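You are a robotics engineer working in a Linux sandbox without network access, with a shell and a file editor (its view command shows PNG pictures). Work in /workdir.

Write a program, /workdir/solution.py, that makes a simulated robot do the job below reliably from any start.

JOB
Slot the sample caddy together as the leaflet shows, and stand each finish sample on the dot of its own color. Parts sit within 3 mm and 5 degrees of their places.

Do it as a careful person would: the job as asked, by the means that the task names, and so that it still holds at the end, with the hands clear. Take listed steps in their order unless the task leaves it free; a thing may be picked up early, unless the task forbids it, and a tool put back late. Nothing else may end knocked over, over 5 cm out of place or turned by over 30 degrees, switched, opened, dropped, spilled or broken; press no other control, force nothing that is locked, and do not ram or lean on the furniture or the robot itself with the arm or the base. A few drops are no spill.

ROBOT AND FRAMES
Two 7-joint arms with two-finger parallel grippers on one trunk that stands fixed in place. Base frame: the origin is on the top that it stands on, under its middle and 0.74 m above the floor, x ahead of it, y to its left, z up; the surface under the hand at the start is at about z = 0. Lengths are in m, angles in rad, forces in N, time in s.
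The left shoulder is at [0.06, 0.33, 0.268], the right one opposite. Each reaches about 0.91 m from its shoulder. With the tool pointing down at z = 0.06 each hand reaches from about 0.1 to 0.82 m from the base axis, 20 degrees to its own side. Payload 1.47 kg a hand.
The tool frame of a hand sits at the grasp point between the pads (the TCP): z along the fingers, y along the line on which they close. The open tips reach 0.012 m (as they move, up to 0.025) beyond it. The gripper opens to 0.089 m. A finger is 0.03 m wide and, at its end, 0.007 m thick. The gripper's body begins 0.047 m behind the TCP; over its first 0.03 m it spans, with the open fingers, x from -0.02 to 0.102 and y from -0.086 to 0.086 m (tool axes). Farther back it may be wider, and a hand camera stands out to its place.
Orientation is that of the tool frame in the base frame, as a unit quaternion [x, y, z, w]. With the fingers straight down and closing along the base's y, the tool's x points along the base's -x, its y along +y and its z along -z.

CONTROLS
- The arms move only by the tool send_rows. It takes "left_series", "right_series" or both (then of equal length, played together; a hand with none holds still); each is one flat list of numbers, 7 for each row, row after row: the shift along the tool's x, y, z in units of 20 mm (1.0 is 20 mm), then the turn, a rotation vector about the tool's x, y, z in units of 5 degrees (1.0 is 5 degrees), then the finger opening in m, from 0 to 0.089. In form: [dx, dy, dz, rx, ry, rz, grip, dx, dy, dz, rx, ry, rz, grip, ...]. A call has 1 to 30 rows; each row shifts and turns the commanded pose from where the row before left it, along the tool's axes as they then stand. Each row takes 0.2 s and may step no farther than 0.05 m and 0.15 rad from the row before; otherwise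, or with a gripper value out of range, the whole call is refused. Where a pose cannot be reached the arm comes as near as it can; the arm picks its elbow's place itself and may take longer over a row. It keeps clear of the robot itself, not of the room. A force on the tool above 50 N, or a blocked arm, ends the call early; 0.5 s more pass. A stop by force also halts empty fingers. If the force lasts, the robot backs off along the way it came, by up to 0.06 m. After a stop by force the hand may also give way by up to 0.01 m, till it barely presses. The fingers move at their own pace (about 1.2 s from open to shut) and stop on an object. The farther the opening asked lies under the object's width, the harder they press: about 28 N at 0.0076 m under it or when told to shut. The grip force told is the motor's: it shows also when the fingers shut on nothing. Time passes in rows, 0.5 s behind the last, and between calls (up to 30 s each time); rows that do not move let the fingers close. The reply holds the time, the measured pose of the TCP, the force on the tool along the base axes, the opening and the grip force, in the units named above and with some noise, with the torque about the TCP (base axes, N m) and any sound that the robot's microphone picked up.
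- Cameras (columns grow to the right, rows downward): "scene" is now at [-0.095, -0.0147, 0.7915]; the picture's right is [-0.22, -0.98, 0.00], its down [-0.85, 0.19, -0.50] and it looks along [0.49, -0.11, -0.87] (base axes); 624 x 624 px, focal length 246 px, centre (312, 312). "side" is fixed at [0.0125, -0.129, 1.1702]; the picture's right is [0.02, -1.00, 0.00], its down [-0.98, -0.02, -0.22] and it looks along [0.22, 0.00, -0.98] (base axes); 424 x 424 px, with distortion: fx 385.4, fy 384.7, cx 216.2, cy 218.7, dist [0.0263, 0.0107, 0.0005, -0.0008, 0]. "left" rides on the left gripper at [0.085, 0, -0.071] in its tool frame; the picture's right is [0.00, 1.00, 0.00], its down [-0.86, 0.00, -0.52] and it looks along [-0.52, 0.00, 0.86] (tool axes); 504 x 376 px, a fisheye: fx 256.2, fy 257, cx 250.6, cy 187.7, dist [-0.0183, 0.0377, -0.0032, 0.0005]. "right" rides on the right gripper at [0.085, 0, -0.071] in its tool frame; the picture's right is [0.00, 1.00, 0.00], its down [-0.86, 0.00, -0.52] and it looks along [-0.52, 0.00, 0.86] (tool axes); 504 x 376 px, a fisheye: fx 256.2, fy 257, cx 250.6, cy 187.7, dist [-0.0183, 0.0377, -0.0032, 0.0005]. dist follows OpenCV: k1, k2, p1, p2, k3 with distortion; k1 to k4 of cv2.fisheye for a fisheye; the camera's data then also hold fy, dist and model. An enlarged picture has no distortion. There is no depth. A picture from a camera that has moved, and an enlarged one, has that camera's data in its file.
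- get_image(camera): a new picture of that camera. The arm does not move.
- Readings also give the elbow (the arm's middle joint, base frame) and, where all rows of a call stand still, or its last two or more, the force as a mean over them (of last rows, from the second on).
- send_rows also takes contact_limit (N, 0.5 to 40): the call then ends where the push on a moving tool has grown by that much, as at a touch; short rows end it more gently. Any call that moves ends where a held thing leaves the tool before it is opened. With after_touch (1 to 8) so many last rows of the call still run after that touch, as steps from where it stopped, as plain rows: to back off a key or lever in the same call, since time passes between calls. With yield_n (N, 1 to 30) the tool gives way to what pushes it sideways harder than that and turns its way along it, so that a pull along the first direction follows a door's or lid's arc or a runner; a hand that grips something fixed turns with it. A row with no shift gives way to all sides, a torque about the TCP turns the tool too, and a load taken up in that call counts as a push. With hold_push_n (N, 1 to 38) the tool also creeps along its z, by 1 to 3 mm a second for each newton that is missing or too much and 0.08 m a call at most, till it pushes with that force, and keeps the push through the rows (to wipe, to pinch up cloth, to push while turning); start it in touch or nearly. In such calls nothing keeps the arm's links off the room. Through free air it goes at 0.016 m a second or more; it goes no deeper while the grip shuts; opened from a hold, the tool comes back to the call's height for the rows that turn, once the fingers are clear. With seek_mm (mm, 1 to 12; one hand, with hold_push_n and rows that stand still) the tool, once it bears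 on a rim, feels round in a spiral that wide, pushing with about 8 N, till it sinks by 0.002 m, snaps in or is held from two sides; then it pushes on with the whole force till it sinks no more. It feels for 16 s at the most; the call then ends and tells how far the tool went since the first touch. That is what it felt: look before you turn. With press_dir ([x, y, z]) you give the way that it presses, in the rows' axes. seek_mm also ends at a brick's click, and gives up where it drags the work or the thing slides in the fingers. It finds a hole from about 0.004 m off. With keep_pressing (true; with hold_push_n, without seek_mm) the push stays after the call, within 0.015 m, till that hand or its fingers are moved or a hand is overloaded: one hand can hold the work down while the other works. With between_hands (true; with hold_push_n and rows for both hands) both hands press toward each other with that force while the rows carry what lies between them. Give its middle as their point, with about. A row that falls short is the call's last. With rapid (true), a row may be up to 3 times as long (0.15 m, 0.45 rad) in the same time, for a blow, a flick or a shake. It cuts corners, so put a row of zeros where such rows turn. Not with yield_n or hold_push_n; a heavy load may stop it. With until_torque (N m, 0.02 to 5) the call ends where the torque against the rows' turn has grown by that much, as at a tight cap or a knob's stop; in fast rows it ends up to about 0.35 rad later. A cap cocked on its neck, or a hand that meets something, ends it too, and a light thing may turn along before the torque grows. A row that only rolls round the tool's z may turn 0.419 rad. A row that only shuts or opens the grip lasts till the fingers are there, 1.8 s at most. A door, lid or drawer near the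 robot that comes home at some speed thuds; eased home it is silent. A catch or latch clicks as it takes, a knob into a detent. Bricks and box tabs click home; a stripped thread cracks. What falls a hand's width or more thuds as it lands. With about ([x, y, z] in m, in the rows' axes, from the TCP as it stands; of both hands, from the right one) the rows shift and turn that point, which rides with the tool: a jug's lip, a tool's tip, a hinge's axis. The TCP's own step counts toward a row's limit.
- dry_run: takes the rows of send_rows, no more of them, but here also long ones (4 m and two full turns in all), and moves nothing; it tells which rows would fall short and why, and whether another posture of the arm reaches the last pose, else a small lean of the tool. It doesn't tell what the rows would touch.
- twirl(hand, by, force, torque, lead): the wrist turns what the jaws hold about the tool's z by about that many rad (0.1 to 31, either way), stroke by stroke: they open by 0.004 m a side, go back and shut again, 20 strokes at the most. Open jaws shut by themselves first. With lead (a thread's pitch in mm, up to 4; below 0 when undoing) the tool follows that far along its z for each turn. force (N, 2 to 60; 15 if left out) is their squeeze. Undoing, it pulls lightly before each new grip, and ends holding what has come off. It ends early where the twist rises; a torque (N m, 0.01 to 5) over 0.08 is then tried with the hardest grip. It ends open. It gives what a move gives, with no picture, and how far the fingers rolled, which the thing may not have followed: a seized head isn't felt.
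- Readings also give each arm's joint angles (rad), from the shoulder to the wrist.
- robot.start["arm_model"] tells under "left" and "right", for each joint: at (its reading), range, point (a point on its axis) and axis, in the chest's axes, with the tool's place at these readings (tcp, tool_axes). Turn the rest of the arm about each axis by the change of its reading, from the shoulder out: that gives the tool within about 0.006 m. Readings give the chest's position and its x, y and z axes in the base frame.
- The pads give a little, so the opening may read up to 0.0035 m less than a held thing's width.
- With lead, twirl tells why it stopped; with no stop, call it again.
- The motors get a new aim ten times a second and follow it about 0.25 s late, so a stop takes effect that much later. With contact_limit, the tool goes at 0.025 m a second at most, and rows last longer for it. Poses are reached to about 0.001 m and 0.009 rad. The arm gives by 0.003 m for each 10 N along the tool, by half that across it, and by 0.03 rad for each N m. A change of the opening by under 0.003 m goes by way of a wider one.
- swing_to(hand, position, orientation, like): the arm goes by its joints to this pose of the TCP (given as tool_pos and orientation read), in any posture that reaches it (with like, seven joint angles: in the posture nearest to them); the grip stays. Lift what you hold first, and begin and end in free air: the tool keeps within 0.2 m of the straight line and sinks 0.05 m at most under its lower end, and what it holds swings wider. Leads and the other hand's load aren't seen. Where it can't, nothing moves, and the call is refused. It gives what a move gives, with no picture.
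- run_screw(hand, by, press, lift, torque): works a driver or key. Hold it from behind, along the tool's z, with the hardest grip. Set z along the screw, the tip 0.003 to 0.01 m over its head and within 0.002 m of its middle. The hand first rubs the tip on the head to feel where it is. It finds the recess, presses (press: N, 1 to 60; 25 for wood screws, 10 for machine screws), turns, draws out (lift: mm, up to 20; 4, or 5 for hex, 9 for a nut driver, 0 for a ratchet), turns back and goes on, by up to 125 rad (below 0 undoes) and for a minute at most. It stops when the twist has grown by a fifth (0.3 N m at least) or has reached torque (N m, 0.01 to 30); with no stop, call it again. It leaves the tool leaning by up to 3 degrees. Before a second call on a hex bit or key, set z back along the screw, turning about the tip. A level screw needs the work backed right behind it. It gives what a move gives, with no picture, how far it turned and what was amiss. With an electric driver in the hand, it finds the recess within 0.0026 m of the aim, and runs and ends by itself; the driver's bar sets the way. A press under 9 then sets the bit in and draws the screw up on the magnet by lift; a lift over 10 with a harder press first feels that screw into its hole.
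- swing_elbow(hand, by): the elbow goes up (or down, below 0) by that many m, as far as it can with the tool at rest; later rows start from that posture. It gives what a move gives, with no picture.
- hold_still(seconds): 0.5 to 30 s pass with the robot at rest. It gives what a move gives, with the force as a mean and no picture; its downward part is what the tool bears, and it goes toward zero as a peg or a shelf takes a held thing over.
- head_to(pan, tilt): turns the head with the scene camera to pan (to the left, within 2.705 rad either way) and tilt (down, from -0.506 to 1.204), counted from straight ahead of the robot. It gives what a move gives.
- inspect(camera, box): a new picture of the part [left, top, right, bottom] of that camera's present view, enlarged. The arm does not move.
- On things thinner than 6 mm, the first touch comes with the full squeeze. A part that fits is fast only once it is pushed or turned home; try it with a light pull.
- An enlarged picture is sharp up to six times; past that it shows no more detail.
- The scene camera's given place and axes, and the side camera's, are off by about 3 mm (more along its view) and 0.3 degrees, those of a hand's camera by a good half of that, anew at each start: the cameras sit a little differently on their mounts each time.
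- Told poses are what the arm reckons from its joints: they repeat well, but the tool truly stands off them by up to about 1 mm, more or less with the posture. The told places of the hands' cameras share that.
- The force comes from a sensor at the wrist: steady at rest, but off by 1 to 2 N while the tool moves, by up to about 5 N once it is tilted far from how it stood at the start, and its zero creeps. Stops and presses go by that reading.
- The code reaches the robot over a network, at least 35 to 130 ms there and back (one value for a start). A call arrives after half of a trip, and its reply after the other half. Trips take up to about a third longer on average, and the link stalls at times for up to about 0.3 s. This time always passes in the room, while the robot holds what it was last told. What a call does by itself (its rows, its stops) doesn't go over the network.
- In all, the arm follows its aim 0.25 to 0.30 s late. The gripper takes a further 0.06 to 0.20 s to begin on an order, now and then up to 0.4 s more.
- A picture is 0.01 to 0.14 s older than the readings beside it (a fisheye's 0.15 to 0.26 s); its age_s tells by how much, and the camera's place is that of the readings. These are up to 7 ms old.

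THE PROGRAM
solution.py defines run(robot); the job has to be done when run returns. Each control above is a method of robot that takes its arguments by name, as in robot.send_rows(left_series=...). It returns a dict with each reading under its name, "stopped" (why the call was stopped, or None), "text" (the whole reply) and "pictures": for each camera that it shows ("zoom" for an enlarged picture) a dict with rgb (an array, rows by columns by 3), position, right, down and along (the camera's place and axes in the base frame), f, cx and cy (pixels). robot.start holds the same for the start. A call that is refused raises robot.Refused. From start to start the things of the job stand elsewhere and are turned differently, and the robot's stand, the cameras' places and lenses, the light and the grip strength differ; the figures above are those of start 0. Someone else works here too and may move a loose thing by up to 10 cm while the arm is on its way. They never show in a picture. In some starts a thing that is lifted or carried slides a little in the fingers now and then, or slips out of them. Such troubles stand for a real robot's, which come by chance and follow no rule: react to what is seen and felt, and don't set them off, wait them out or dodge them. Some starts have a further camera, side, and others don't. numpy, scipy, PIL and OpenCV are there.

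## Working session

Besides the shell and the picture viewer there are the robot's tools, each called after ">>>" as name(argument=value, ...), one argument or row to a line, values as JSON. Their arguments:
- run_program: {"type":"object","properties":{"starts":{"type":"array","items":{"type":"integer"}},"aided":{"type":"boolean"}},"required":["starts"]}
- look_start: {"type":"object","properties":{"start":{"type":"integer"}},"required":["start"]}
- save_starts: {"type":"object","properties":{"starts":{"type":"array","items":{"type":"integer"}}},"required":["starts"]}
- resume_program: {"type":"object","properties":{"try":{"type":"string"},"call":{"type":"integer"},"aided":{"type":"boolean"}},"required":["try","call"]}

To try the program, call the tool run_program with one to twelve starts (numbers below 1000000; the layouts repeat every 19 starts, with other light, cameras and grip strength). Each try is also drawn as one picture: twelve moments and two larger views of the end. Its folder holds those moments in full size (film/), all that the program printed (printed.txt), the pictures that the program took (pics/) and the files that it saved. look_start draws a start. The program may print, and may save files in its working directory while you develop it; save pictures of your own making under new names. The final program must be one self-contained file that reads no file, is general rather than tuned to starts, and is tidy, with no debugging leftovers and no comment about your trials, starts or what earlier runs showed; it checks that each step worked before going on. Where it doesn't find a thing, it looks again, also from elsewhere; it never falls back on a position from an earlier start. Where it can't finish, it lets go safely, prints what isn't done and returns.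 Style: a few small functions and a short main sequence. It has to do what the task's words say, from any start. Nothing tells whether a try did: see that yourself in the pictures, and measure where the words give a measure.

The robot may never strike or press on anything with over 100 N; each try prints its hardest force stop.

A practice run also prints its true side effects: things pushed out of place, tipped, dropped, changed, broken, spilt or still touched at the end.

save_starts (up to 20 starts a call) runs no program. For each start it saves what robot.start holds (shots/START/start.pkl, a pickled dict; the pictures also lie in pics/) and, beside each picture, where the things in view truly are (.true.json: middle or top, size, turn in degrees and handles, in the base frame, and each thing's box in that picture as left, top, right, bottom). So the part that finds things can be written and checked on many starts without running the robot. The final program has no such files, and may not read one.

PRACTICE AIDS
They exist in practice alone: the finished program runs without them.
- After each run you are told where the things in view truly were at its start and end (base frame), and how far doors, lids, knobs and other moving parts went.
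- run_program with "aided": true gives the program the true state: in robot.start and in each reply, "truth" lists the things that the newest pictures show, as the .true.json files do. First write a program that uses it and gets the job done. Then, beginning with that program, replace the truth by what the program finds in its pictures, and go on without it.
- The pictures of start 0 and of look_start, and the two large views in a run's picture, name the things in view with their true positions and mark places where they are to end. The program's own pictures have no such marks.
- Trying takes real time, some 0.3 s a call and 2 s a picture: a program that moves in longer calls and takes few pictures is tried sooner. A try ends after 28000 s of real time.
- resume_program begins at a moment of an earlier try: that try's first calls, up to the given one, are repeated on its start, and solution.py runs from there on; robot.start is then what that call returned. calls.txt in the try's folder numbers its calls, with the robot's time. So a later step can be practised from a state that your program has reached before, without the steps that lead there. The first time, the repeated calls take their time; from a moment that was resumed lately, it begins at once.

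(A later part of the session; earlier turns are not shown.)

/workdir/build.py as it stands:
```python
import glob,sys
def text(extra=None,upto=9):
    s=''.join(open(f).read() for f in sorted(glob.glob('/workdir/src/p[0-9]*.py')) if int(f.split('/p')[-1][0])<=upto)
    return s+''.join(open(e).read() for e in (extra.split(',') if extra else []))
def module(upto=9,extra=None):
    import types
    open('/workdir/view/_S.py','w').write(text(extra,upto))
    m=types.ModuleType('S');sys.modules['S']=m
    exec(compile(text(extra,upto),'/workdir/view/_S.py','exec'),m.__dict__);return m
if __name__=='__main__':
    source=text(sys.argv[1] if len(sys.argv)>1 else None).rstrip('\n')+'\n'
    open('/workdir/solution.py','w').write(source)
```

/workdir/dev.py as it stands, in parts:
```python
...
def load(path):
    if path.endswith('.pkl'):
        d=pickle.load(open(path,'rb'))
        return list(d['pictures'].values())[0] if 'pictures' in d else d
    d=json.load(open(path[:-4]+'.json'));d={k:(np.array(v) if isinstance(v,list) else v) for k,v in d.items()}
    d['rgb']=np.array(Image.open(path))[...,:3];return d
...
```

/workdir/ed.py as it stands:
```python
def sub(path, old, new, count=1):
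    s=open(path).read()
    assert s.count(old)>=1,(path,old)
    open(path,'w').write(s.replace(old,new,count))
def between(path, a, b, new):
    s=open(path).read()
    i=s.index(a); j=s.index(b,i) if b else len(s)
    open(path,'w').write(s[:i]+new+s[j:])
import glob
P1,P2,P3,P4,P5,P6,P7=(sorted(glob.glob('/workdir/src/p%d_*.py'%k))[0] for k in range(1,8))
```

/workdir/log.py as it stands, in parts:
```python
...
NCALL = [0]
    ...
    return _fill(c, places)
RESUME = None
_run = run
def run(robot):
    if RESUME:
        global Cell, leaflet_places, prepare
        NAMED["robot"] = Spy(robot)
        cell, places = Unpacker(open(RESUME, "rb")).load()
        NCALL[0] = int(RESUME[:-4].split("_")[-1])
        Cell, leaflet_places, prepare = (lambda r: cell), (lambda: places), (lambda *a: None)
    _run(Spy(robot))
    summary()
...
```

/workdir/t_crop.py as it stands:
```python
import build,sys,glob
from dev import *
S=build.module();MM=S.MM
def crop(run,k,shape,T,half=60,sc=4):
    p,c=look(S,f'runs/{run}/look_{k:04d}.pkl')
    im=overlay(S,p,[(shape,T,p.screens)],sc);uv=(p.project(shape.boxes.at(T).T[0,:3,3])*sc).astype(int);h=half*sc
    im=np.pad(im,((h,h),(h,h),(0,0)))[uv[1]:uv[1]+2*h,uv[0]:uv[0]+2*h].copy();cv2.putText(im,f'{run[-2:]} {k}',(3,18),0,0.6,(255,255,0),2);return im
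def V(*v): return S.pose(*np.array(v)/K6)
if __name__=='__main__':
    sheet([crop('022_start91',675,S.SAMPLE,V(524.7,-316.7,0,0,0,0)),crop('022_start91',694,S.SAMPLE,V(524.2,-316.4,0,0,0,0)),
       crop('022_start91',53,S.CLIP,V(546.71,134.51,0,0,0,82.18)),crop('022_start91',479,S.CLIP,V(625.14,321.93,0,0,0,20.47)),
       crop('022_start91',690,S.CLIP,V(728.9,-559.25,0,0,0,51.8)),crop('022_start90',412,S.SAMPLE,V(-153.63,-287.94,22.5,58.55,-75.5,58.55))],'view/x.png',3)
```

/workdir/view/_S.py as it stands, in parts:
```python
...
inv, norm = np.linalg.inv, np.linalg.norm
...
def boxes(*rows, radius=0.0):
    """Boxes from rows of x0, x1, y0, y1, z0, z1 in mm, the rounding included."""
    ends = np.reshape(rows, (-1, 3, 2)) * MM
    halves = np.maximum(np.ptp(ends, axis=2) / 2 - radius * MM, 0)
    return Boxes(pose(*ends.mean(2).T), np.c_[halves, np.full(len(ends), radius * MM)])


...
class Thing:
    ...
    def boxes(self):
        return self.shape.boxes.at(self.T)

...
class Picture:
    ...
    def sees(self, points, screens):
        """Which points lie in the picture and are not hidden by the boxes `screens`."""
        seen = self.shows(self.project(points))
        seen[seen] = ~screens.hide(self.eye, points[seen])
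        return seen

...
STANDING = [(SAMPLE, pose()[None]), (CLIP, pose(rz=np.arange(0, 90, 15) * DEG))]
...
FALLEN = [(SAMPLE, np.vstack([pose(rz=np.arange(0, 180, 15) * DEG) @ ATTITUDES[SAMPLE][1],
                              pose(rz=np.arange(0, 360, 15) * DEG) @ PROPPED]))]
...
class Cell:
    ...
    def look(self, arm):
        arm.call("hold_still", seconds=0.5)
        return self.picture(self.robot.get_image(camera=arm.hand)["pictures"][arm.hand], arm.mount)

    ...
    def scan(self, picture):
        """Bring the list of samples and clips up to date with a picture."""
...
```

```bash
cd /workdir && cat > t_x.py <<'E'
from t_crop import *
import time,sys
n=bad=0
for run in sys.argv[1:]:
  for f in sorted(glob.glob(f'runs/{run}/look_*.pkl')):
    k=int(f[-8:-4])
    d=pickle.load(open(f,'rb'))
    if d['data'].get('model')!='fisheye' or not any(n=='finish sample' and abs(T[2,2])<0.3 and T[2,3]<0.03 for n,T,_ in d['loose']): continue
    p,c=look(S,f)
    t=[t for t in c.loose if t.shape is S.SAMPLE and t.tipped][0];P=t.middle
    if not (p.sees(np.array([P]),S.boxes())[0] and np.linalg.norm(p.eye-P)<0.6): continue
    c.loose.remove(t);c.rests=S.STANDING+S.FALLEN
    old=list(c.loose);t0=time.time();c.scan(p)
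    print(run,k,f'{np.linalg.norm(p.eye-P):.2f} {time.time()-t0:.1f}s',P*1e3,t.T[:3,2],'->',[(t.shape.name[:6],t.middle*1e3,t.T[:3,2]) for t in c.loose if t not in old])
E
(OMP_NUM_THREADS=1 python3 t_x.py 022_start84 022_start88 > view/a.txt &  OMP_NUM_THREADS=1 python3 t_x.py 022_start90 022_start91 > view/b.txt; wait); cat view/a.txt view/b.txt | cut -c1-200
```

```text
022_start84 524 0.31 3.0s [148.08 827.3   22.5 ] [-0.47 -0.88 -0.  ] -> [('finish', array([147.25, 828.37,  22.08]), array([-0.46, -0.89,  0.  ]))]
022_start84 527 0.18 1.6s [147.14 828.06  22.47] [-0.46 -0.89  0.  ] -> []
022_start84 589 0.27 1.1s [466.4  260.68  22.5 ] [1.   0.02 0.  ] -> [('finish', array([468.46, 262.84,  33.76]), array([-0.93,  0.04,  0.37]))]
022_start84 592 0.16 1.1s [466.72 262.68  22.63] [ 1.   -0.03  0.  ] -> [('finish', array([467.58, 262.48,  33.38]), array([-0.92,  0.04,  0.39]))]
022_start84 626 0.28 1.2s [466.28 253.38  22.5 ] [-0.98 -0.22 -0.  ] -> [('finish', array([468.12, 262.71,  34.1 ]), array([-0.93,  0.04,  0.35]))]
022_start84 629 0.15 1.2s [465.17 262.97  22.5 ] [-1.    0.04  0.  ] -> [('finish', array([467.96, 262.97,  34.28]), array([-0.94,  0.04,  0.35]))]
022_start84 651 0.31 4.2s [506.12 695.85  22.5 ] [-1.  0. -0.] -> [('finish', array([505.43, 686.86,  20.25]), array([-1.  , -0.03, -0.  ]))]
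022_start84 654 0.18 3.4s [502.98 687.15  22.35] [-1.   -0.03 -0.  ] -> [('finish', array([501.59, 687.09,  22.94]), array([-1.  , -0.03,  0.  ]))]
022_start88 42 0.35 2.0s [490.79 416.95  22.5 ] [-0.52 -0.85 -0.  ] -> [('finish', array([466.47, 376.49,  40.  ]), array([0., 0., 1.]))]
022_start88 46 0.19 2.9s [490.79 416.95  22.5 ] [-0.52 -0.85 -0.  ] -> [('finish', array([466.9 , 376.61,  40.  ]), array([ 0., -0.,  1.]))]
022_start88 67 0.37 2.3s [490.79 416.95  22.5 ] [-0.52 -0.85 -0.  ] -> [('finish', array([466.17, 376.41,  40.  ]), array([-0., -0.,  1.]))]
022_start88 71 0.22 1.3s [490.79 416.95  22.5 ] [-0.52 -0.85 -0.  ] -> [('finish', array([466.68, 376.65,  40.  ]), array([-0.,  0.,  1.]))]
022_start88 94 0.40 2.0s [490.79 416.95  22.5 ] [-0.52 -0.85 -0.  ] -> [('finish', array([466.3 , 376.66,  40.  ]), array([-0., -0.,  1.]))]
022_start88 98 0.25 2.9s [490.79 416.95  22.5 ] [-0.52 -0.85 -0.  ] -> []
022_start88 121 0.43 4.9s [490.79 416.95  22.5 ] [-0.52 -0.85 -0.  ] -> [('finish', array([466.4 , 375.16,  35.77]), array([-0.01, -0.95,  0.32]))]
022_start88 131 0.42 6.0s [490.79 416.95  22.5 ] [-0.52 -0.85 -0.  ] -> []
022_start88 244 0.48 0.8s [490.79 416.95  22.5 ] [-0.52 -0.85 -0.  ] -> []
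022_start88 256 0.24 3.1s [490.79 416.95  22.5 ] [-0.52 -0.85 -0.  ] -> []
022_start88 259 0.43 0.4s [348.15 442.14  22.5 ] [-0.23 -0.97 -0.  ] -> [('finish', array([338.35, 401.94,  40.  ]), array([-0., -0.,  1.]))]
022_start88 278 0.47 0.2s [348.15 442.14  22.5 ] [-0.23 -0.97 -0.  ] -> []
022_start88 514 0.32 2.2s [203.49 258.59  22.5 ] [-0.04 -1.    0.  ] -> []
022_start88 517 0.18 2.1s [199.   260.03  22.54] [-0.17 -0.99 -0.  ] -> []
022_start88 605 0.34 2.9s [399.42 391.31  22.5 ] [ 0.98 -0.19  0.  ] -> [('finish', array([396.82, 392.86,  17.79]), array([ 0.98, -0.19,  0.01]))]
022_start88 608 0.23 2.5s [399.42 391.31  22.5 ] [ 0.98 -0.19  0.  ] -> []
022_start88 629 0.32 1.7s [399.42 391.31  22.5 ] [ 0.98 -0.19  0.  ] -> [('finish', array([397.02, 391.76,  20.81]), array([-0.98,  0.18,  0.01]))]
022_start88 632 0.18 20.3s [398.81 391.46  22.36] [ 0.98 -0.18 -0.  ] -> [('finish', array([399.45, 391.64,  22.63]), array([ 0.98, -0.18,  0.  ]))]
022_start90 38 0.45 2.5s [277.8  298.09  22.5 ] [ 0.25 -0.97 -0.  ] -> [('finish', array([280.93, 282.33,  40.  ]), array([-0.,  0.,  1.]))]
022_start90 47 0.44 1.0s [277.8  298.09  22.5 ] [ 0.25 -0.97 -0.  ] -> []
022_start90 75 0.41 1.5s [277.8  298.09  22.5 ] [ 0.25 -0.97 -0.  ] -> []
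022_start90 79 0.26 1.6s [277.8  298.09  22.5 ] [ 0.25 -0.97 -0.  ] -> []
022_start90 100 0.38 1.1s [277.8  298.09  22.5 ] [ 0.25 -0.97 -0.  ] -> [('finish', array([282.27, 283.03,  40.  ]), array([0., 0., 1.]))]
022_start90 104 0.23 2.0s [277.8  298.09  22.5 ] [ 0.25 -0.97 -0.  ] -> []
022_start90 125 0.35 1.3s [277.8  298.09  22.5 ] [ 0.25 -0.97 -0.  ] -> [('finish', array([282.1 , 282.61,  40.  ]), array([ 0., -0.,  1.]))]
022_start90 129 0.20 1.1s [277.8  298.09  22.5 ] [ 0.25 -0.97 -0.  ] -> [('finish', array([281.86, 283.15,  40.  ]), array([-0.,  0.,  1.]))]
022_start90 135 0.43 2.2s [277.8  298.09  22.5 ] [ 0.25 -0.97 -0.  ] -> []
022_start90 319 0.26 4.7s [277.8  298.09  22.5 ] [ 0.25 -0.97 -0.  ] -> []
022_start90 460 0.30 8.0s [277.8  298.09  22.5 ] [ 0.25 -0.97 -0.  ] -> [('finish', array([282.13, 280.84,  40.  ]), array([ 0., -0.,  1.]))]
022_start90 534 0.32 6.6s [542.97 256.57  22.5 ] [-1.    0.08 -0.  ] -> [('finish', array([546.07, 255.48,  19.22]), array([-1.  ,  0.05,  0.01]))]
022_start90 537 0.18 3.8s [541.72 256.58  22.29] [-1.    0.08 -0.  ] -> [('finish', array([541.32, 256.77,  21.89]), array([-1.  ,  0.07,  0.  ]))]
022_start90 601 0.32 2.6s [ 130.12 -614.68   22.5 ] [-0.9   0.44 -0.  ] -> [('finish', array([ 131.68, -615.52,   21.38]), array([ 0.9 , -0.44,  0.01]))]
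022_start90 604 0.18 3.2s [ 130.57 -614.97   22.39] [-0.9   0.44 -0.  ] -> [('finish', array([ 130.57, -614.6 ,   23.01]), array([ 0.9 , -0.44,  0.  ]))]
022_start91 37 0.35 4.2s [526.54 304.99  22.5 ] [-0.63 -0.77  0.  ] -> [('finish', array([515.31, 290.33,  40.  ]), array([-0., -0.,  1.])), ('finish', array([639.2 , 277.33,  40.  ]), array([-0.,  0.
022_start91 53 0.37 1.2s [526.54 304.99  22.5 ] [-0.63 -0.77  0.  ] -> [('finish', array([512.42, 288.89,  40.  ]), array([ 0., -0.,  1.]))]
022_start91 64 0.36 2.9s [526.54 304.99  22.5 ] [-0.63 -0.77  0.  ] -> [('finish', array([512.22, 289.25,  40.  ]), array([ 0., -0.,  1.]))]
022_start91 71 0.36 2.7s [526.54 304.99  22.5 ] [-0.63 -0.77  0.  ] -> []
022_start91 99 0.33 2.1s [526.54 304.99  22.5 ] [-0.63 -0.77  0.  ] -> [('finish', array([513.29, 289.9 ,  40.  ]), array([-0.,  0.,  1.]))]
022_start91 124 0.31 2.6s [526.54 304.99  22.5 ] [-0.63 -0.77  0.  ] -> []
022_start91 161 0.35 5.8s [526.54 304.99  22.5 ] [-0.63 -0.77  0.  ] -> []
022_start91 173 0.33 1.9s [526.54 304.99  22.5 ] [-0.63 -0.77  0.  ] -> []
022_start91 318 0.57 0.9s [526.54 304.99  22.5 ] [-0.63 -0.77  0.  ] -> []
022_start91 322 0.53 1.0s [526.54 304.99  22.5 ] [-0.63 -0.77  0.  ] -> []
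022_start91 328 0.56 1.6s [526.54 304.99  22.5 ] [-0.63 -0.77  0.  ] -> []
022_start91 342 0.44 5.5s [526.54 304.99  22.5 ] [-0.63 -0.77  0.  ] -> []
022_start91 346 0.38 0.9s [526.54 304.99  22.5 ] [-0.63 -0.77  0.  ] -> []
022_start91 352 0.43 3.6s [526.54 304.99  22.5 ] [-0.63 -0.77  0.  ] -> []
022_start91 364 0.33 1.2s [526.54 304.99  22.5 ] [-0.63 -0.77  0.  ] -> [('finish', array([513.7 , 290.38,  40.  ]), array([ 0., -0.,  1.]))]
022_start91 450 0.45 3.6s [526.54 304.99  22.5 ] [-0.63 -0.77  0.  ] -> []
022_start91 465 0.45 4.4s [526.54 304.99  22.5 ] [-0.63 -0.77  0.  ] -> [('finish', array([515.31, 290.34,  40.  ]), array([-0.,  0.,  1.]))]
022_start91 474 0.46 2.7s [526.54 304.99  22.5 ] [-0.63 -0.77  0.  ] -> []
022_start91 479 0.43 1.2s [526.54 304.99  22.5 ] [-0.63 -0.77  0.  ] -> [('finish', array([515.2 , 290.89,  40.  ]), array([-0., -0.,  1.]))]
022_start91 482 0.32 2.8s [526.54 304.99  22.5 ] [-0.63 -0.77  0.  ] -> []
022_start91 500 0.57 1.8s [526.54 304.99  22.5 ] [-0.63 -0.77  0.  ] -> [('finish', array([511.78, 289.03,  40.  ]), array([0., 0., 1.]))]
022_start91 503 0.51 1.8s [526.54 304.99  22.5 ] [-0.63 -0.77  0.  ] -> []
022_start91 509 0.44 4.1s [526.54 304.99  22.5 ] [-0.63 -0.77  0.  ] -> [('finish', array([514.03, 290.89,  40.  ]), array([ 0., -0.,  1.]))]
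022_start91 513 0.39 3.8s [526.54 304.99  22.5 ] [-0.63 -0.77  0.  ] -> [('finish', array([513.89, 290.73,  40.  ]), array([ 0., -0.,  1.]))]
022_start91 519 0.40 1.0s [526.54 304.99  22.5 ] [-0.63 -0.77  0.  ] -> [('finish', array([513.95, 290.84,  40.  ]), array([ 0., -0.,  1.]))]
022_start91 524 0.31 1.0s [526.54 304.99  22.5 ] [ 0.63  0.77 -0.  ] -> [('finish', array([512.35, 287.99,  40.  ]), array([-0.,  0.,  1.]))]
022_start91 624 0.28 5.7s [666.81 324.01  22.5 ] [-0.66 -0.75  0.  ] -> [('finish', array([666.38, 324.56,  22.4 ]), array([-0.66, -0.75,  0.  ]))]
022_start91 627 0.14 3.7s [666.35 324.53  22.48] [-0.66 -0.75  0.  ] -> [('finish', array([666.4 , 323.58,  23.18]), array([-0.66, -0.75,  0.  ]))]
```

```bash
cd /workdir && cat lg.sh ev.sh; ./lg.sh 022_start85 619 645 170; sed -n 625,640p runs/022_start85/calls.txt | cut -c1-150
```

```text
#!/bin/bash
# lg.sh RUN FROM TO [WIDTH]
L=$(ls -d /workdir/runs/$1*/ | head -1)log.txt
awk -v a=$2 -v b=$3 '{n=substr($2,2)+0; if($2 ~ /^#/ && n>=a && n<=b) print}' $L | grep -v "picture " | sed -e "s/'press_dir': \[[^]]*\]//" -e 's/  */ /g' | cut -d' ' -f2- | cut -c1-${4:-190}
#!/bin/bash
# ev.sh RUN [FROM] : the events of a run from the first trouble on
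L=$(ls -d /workdir/runs/$1*/ | head -1)log.txt
grep -E "FAILED|DROPPED| plan |=====|put done|put_back|clip_attitude|is_gone|thud" $L | awk -v a=${2:-0} '{n=substr($2,2)+0; if(n>=a) print}' | sed -e 's/  */ /g' -e 's/ q \[[^]]*\]//' -e 's/(array.*//' | cut -d' ' -f2- | uniq | cut -c1-170
#621 refine track caddy [401.71 163.85 19.95 0.18 -0.02 -6.02] share 0.77 shown 0.99 close 0.63 moved [-0.21 0.03 -0.05 0.18 -0.01 -0.02]
#621 locate caddy [401.71 163.86 19.95 0.18 -0.02 -6.02] share 0.77 shown 0.99 close 0.63 moved [-0.21 0.03 -0.05 0.18 -0.01 -0.03]
#621 refine look_twice caddy [401.71 163.85 19.95 0.18 -0.02 -6.02] share 0.77 shown 0.92 close 0.70 moved [-0. -0. 0. -0. 0. 0.]
#621 refine track finish sample [372.92 167.59 19.95 -0.02 -0.27 174.03] share 0.84 shown 0.54 close 0.74 moved [ 1.52 -0.7 0. 0. 0. 0.05]
#621 locate finish sample [372.86 167.6 19.95 -0.02 -0.27 174.03] share 0.84 shown 0.54 close 0.74 moved [ 1.58 -0.7 0. 0. 0. 0.05]
#621 is_seated True
#621 ===== 16 finish sample
#621 plan finish sample at [548.31 138.25 40. ] tipped 0 axis [-0. -0. 1.] arm left grip [-0. 0. 87. 0. 0. 0.] q [ 0.32 0.17 0.06 1.75 -0.01 1.22 1.47] cost 8 (array([-0.
#622 swing_to left 1120.6 [548.8 138.6 257.6] F [-2.1, -0.3, -0.6] gap 0.052 0.1 
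#623 send_rows left 1122.0 [548.7 138.8 257.2] F [-1.7, -0.1, -0.3] gap 0.0547 0.0 
#625 refine track finish sample [ 548.72 137.65 0.03 -0.03 0.02 -111.11] share 0.81 shown 0.98 close 0.74 moved [ 0.35 0.64 0.03 -0.02 -0.01 6.3 ]
#625 locate finish sample [ 548.72 137.65 0.03 -0.03 0.02 -111.09] share 0.81 shown 0.98 close 0.74 moved [ 0.35 0.64 0.03 -0.03 -0.02 6.32]
#626 send_rows left 1129.5 [548.7 138. 131.9] F [-1.8, 0.1, -0.1] gap 0.0547 0.0 {'contact_limit': 6} 
#628 refine track finish sample [ 548.78 137.54 0.06 -0.12 0.02 -123.18] share 0.86 shown 0.99 close 0.76 moved [ 0.09 0.1 0.03 -0.04 -0.06 -12.07]
#628 locate finish sample [ 548.93 137.53 0.13 -0.04 -0.06 -106.39] share 0.82 shown 0.99 close 0.77 moved [ 0.04 0.24 0.1 0.05 -0.04 4.72]
#629 send_rows left 1133.6 [548.6 137.4 87. ] F [-1.7, 0.0, 0.0] gap 0.0547 0.0 {'contact_limit': 6} 
#630 send_rows left 1135.5 [548.6 137.4 87.2] F [-1.9, 0.0, -0.2] gap 0.0449 23.0 
#631 send_rows left 1137.3 [548.5 138.1 257.5] F [-1.7, 0.3, -1.2] gap 0.0449 23.0 
#632 send_rows left 1138.4 [548.5 136.6 257.8] F [-1.6, 0.3, -1.0] gap 0.0449 22.4 
#633 send_rows left 1139.7 [548.8 137.1 258.1] F [-1.9, 0.6, -0.3] gap 0.0589 0.0 heard: thud
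#634 send_rows left 1141.3 [548.8 137.2 257.8] F [-1.7, 0.2, -0.5] gap 0.0 16.4 
#635 send_rows left 1142.2 [548.8 137.2 257.8] F [-1.8, 0.2, -0.5] gap 0.0 16.1 
#635 DROPPED finish sample
#635 put FAILED the finish sample has left the fingers
#635 put FAILED the finish sample has left the fingers
#635 put FAILED the finish sample has left the fingers
#635 put FAILED the finish sample has left the fingers
#635 plan finish sample at [548.85 137.56 40.06] tipped 0 axis [0. 0. 1.] arm left grip [-0. 0. 87. 0. 0. 0.] q [0.37 0.17 0. 1.75 0. 1.22 1.89] cost 9 (array([-0.06, -0.
#636 swing_to left 1144.3 [548.9 137.8 257. ] F [-1.8, 0.1, -0.5] gap 0.0 16.3 
#637 send_rows left 1146.0 [549. 137.8 256.9] F [-1.8, -0.1, -0.5] gap 0.0547 0.1 
#639 refine track finish sample [550.98 137.5 0.06 -0.12 0.06 -93.1 ] share 0.08 shown 0.99 close 0.10 moved [-0.09 2.19 0. -0.02 0. 0.08]
#639 locate finish sample [559.76 148.56 0.05 -0.14 0.04 -92.97] share 0.09 shown 0.99 close 0.11 moved [-11.62 10.35 0.01 -0.02 -0.02 0.21]
#639 search finish sample [553.2 140.28 22.5 119.16 -15.91 119.16] share 0.66 shown 0.78
#639 search corner clip [607.65 138.09 0. -0. 0. 1.34] share 0.50 shown 0.83
#639 take FAILED the finish sample is not where it was
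#640 swing_to left 1151.5 [492.4 -2.1 220.7] F [-1.8, -0.1, -0.7] gap 0.0547 0.0 
#641 swing_to left 1154.0 [435. -93.8 317. ] F [-2.1, 0.9, 0.0] gap 0.0547 0.1 
#643 search finish sample [584.95 136.76 0. 0. 0. -1.44] share 0.50 shown 0.38
#643 search finish sample [552.16 135.36 22.5 121.71 -11.3 121.71] share 0.42 shown 0.50
#643 search corner clip [573.82 150.28 0. 0. -0. 5.66] share 0.57 shown 0.93
#644 swing_to left 1159.6 [290.7 493.5 275.9] F [-2.3, -0.5, -0.4] gap 0.0547 0.0 
#645 swing_to left 1160.5 [291.1 493.6 275.6] F [-2.0, -0.5, -0.4] gap 0.0547 0.1 
625 1123.3 s get_image
626 1129.5 s send_rows
627 1130.6 s hold_still
628 1130.8 s get_image
629 1133.6 s send_rows
630 1135.5 s send_rows
631 1137.3 s send_rows
632 1138.4 s send_rows
633 1139.7 s send_rows
634 1141.3 s send_rows
635 1142.2 s send_rows
636 1144.3 s swing_to
637 1146.0 s send_rows
638 1147.1 s hold_still
639 1147.2 s get_image
640 1151.5 s swing_to
```

```bash
cd /workdir && python3 - <<'E'
from ed import *
sub('log.py','''        NCALL[0] = int(RESUME[:-4].split("_")[-1])
''','''        NCALL[0] = RESUME_CALL
        cell.rests = STANDING + FALLEN
        for a in cell.arms: a.reading = robot.start; a.aim = a.tool; a.opening = a.gap
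''')
sub('log.py','RESUME = None\n','RESUME = RESUME_CALL = None\n')
E
echo 'RESUME, RESUME_CALL = "/workdir/runs/022_start85/state_16_621.pkl", 635' > res.py; python3 build.py log.py,res.py; tail -3 solution.py
```

```text
    print("calls", NCALL, "cpu", round(time.process_time()), *[l[:110] for l in LOG if "FAILED" in l and "SLID" not in l][:SHOW], sep="\n")
SHOW = 12
RESUME, RESUME_CALL = "/workdir/runs/022_start85/state_16_621.pkl", 635
```

>>> resume_program(
  try="022_start85",
  call=635,
)

```text
start 85: the program ran to its end; ended at 1297 s after 76 calls; force stops 0; side effects: none; picture: runs/023_start85/film.png
truly, at the start (base frame, m): short divider middle [0.422, 0.348, 0.036], turned -6.0 degrees; short divider middle [0.426, 0.387, 0.036], turned -6.0 degrees; short divider middle [0.43, 0.427, 0.036], turned -6.0 degrees; short divider middle [0.434, 0.467, 0.036], turned -6.0 degrees; long side middle [0.383, -0.025, 0.031], turned -6.0 degrees; long side middle [0.378, -0.07, 0.031], turned -6.0 degrees; handle panel middle [0.373, -0.115, 0.069], turned -6.0 degrees; corner clip middle [0.201, 0.085, 0.011], turned 86.0 degrees; corner clip middle [0.153, -0.216, 0.011], turned 111.0 degrees; corner clip middle [0.232, 0.005, 0.011], turned 26.0 degrees; corner clip middle [0.187, -0.101, 0.011], turned -83.0 degrees; white finish sample middle [0.546, -0.107, 0.04], turned 50.0 degrees; yellow finish sample middle [0.284, 0.413, 0.04], turned 143.0 degrees; red finish sample middle [0.549, 0.137, 0.04], turned 144.0 degrees; grey finish sample middle [0.37, 0.66, 0.04], turned 63.0 degrees; brown finish sample middle [0.575, 0.396, 0.04], turned 116.0 degrees
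truly, at the end (base frame, m): short divider middle [0.412, 0.259, 0.04], turned -6.0 degrees; short divider middle [0.405, 0.196, 0.04], turned -6.0 degrees; short divider middle [0.399, 0.132, 0.04], turned -6.0 degrees; short divider middle [0.392, 0.068, 0.04], turned -6.0 degrees; long side middle [0.457, 0.158, 0.045], turned 84.0 degrees; long side middle [0.347, 0.17, 0.045], turned 84.0 degrees; handle panel middle [0.402, 0.164, 0.083], turned 84.0 degrees; corner clip middle [0.446, 0.063, 0.069], turned 84.0 degrees; corner clip middle [0.357, 0.265, 0.069], turned -95.0 degrees; corner clip middle [0.467, 0.254, 0.069], turned 84.0 degrees; corner clip middle [0.337, 0.074, 0.069], turned 84.0 degrees; white finish sample middle [0.38, 0.23, 0.06], turned 138.0 degrees; yellow finish sample middle [0.373, 0.167, 0.06], turned 44.0 degrees; red finish sample middle [0.368, 0.103, 0.06], turned -31.0 degrees; grey finish sample middle [0.435, 0.225, 0.06], turned -61.0 degrees; brown finish sample middle [0.429, 0.161, 0.06], turned 84.0 degrees
calls
[711]
cpu
24
4 #639 take FAILED the finish sample is not where it was
9 #639 next_way RELAY FAILED-like
15 #662 next_way RELAY FAILED-like
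```

```bash
cd /workdir && cp -r src view/src_023 && python3 build.py log.py && (OMP_NUM_THREADS=1 nohup python3 t_plan.py x 1 0 1 2 3 4 5 6 7 8 9 10 11 12 13 14 15 16 17 18 > view/plan.txt 2>&1 &)
```

```text
(no output)
```

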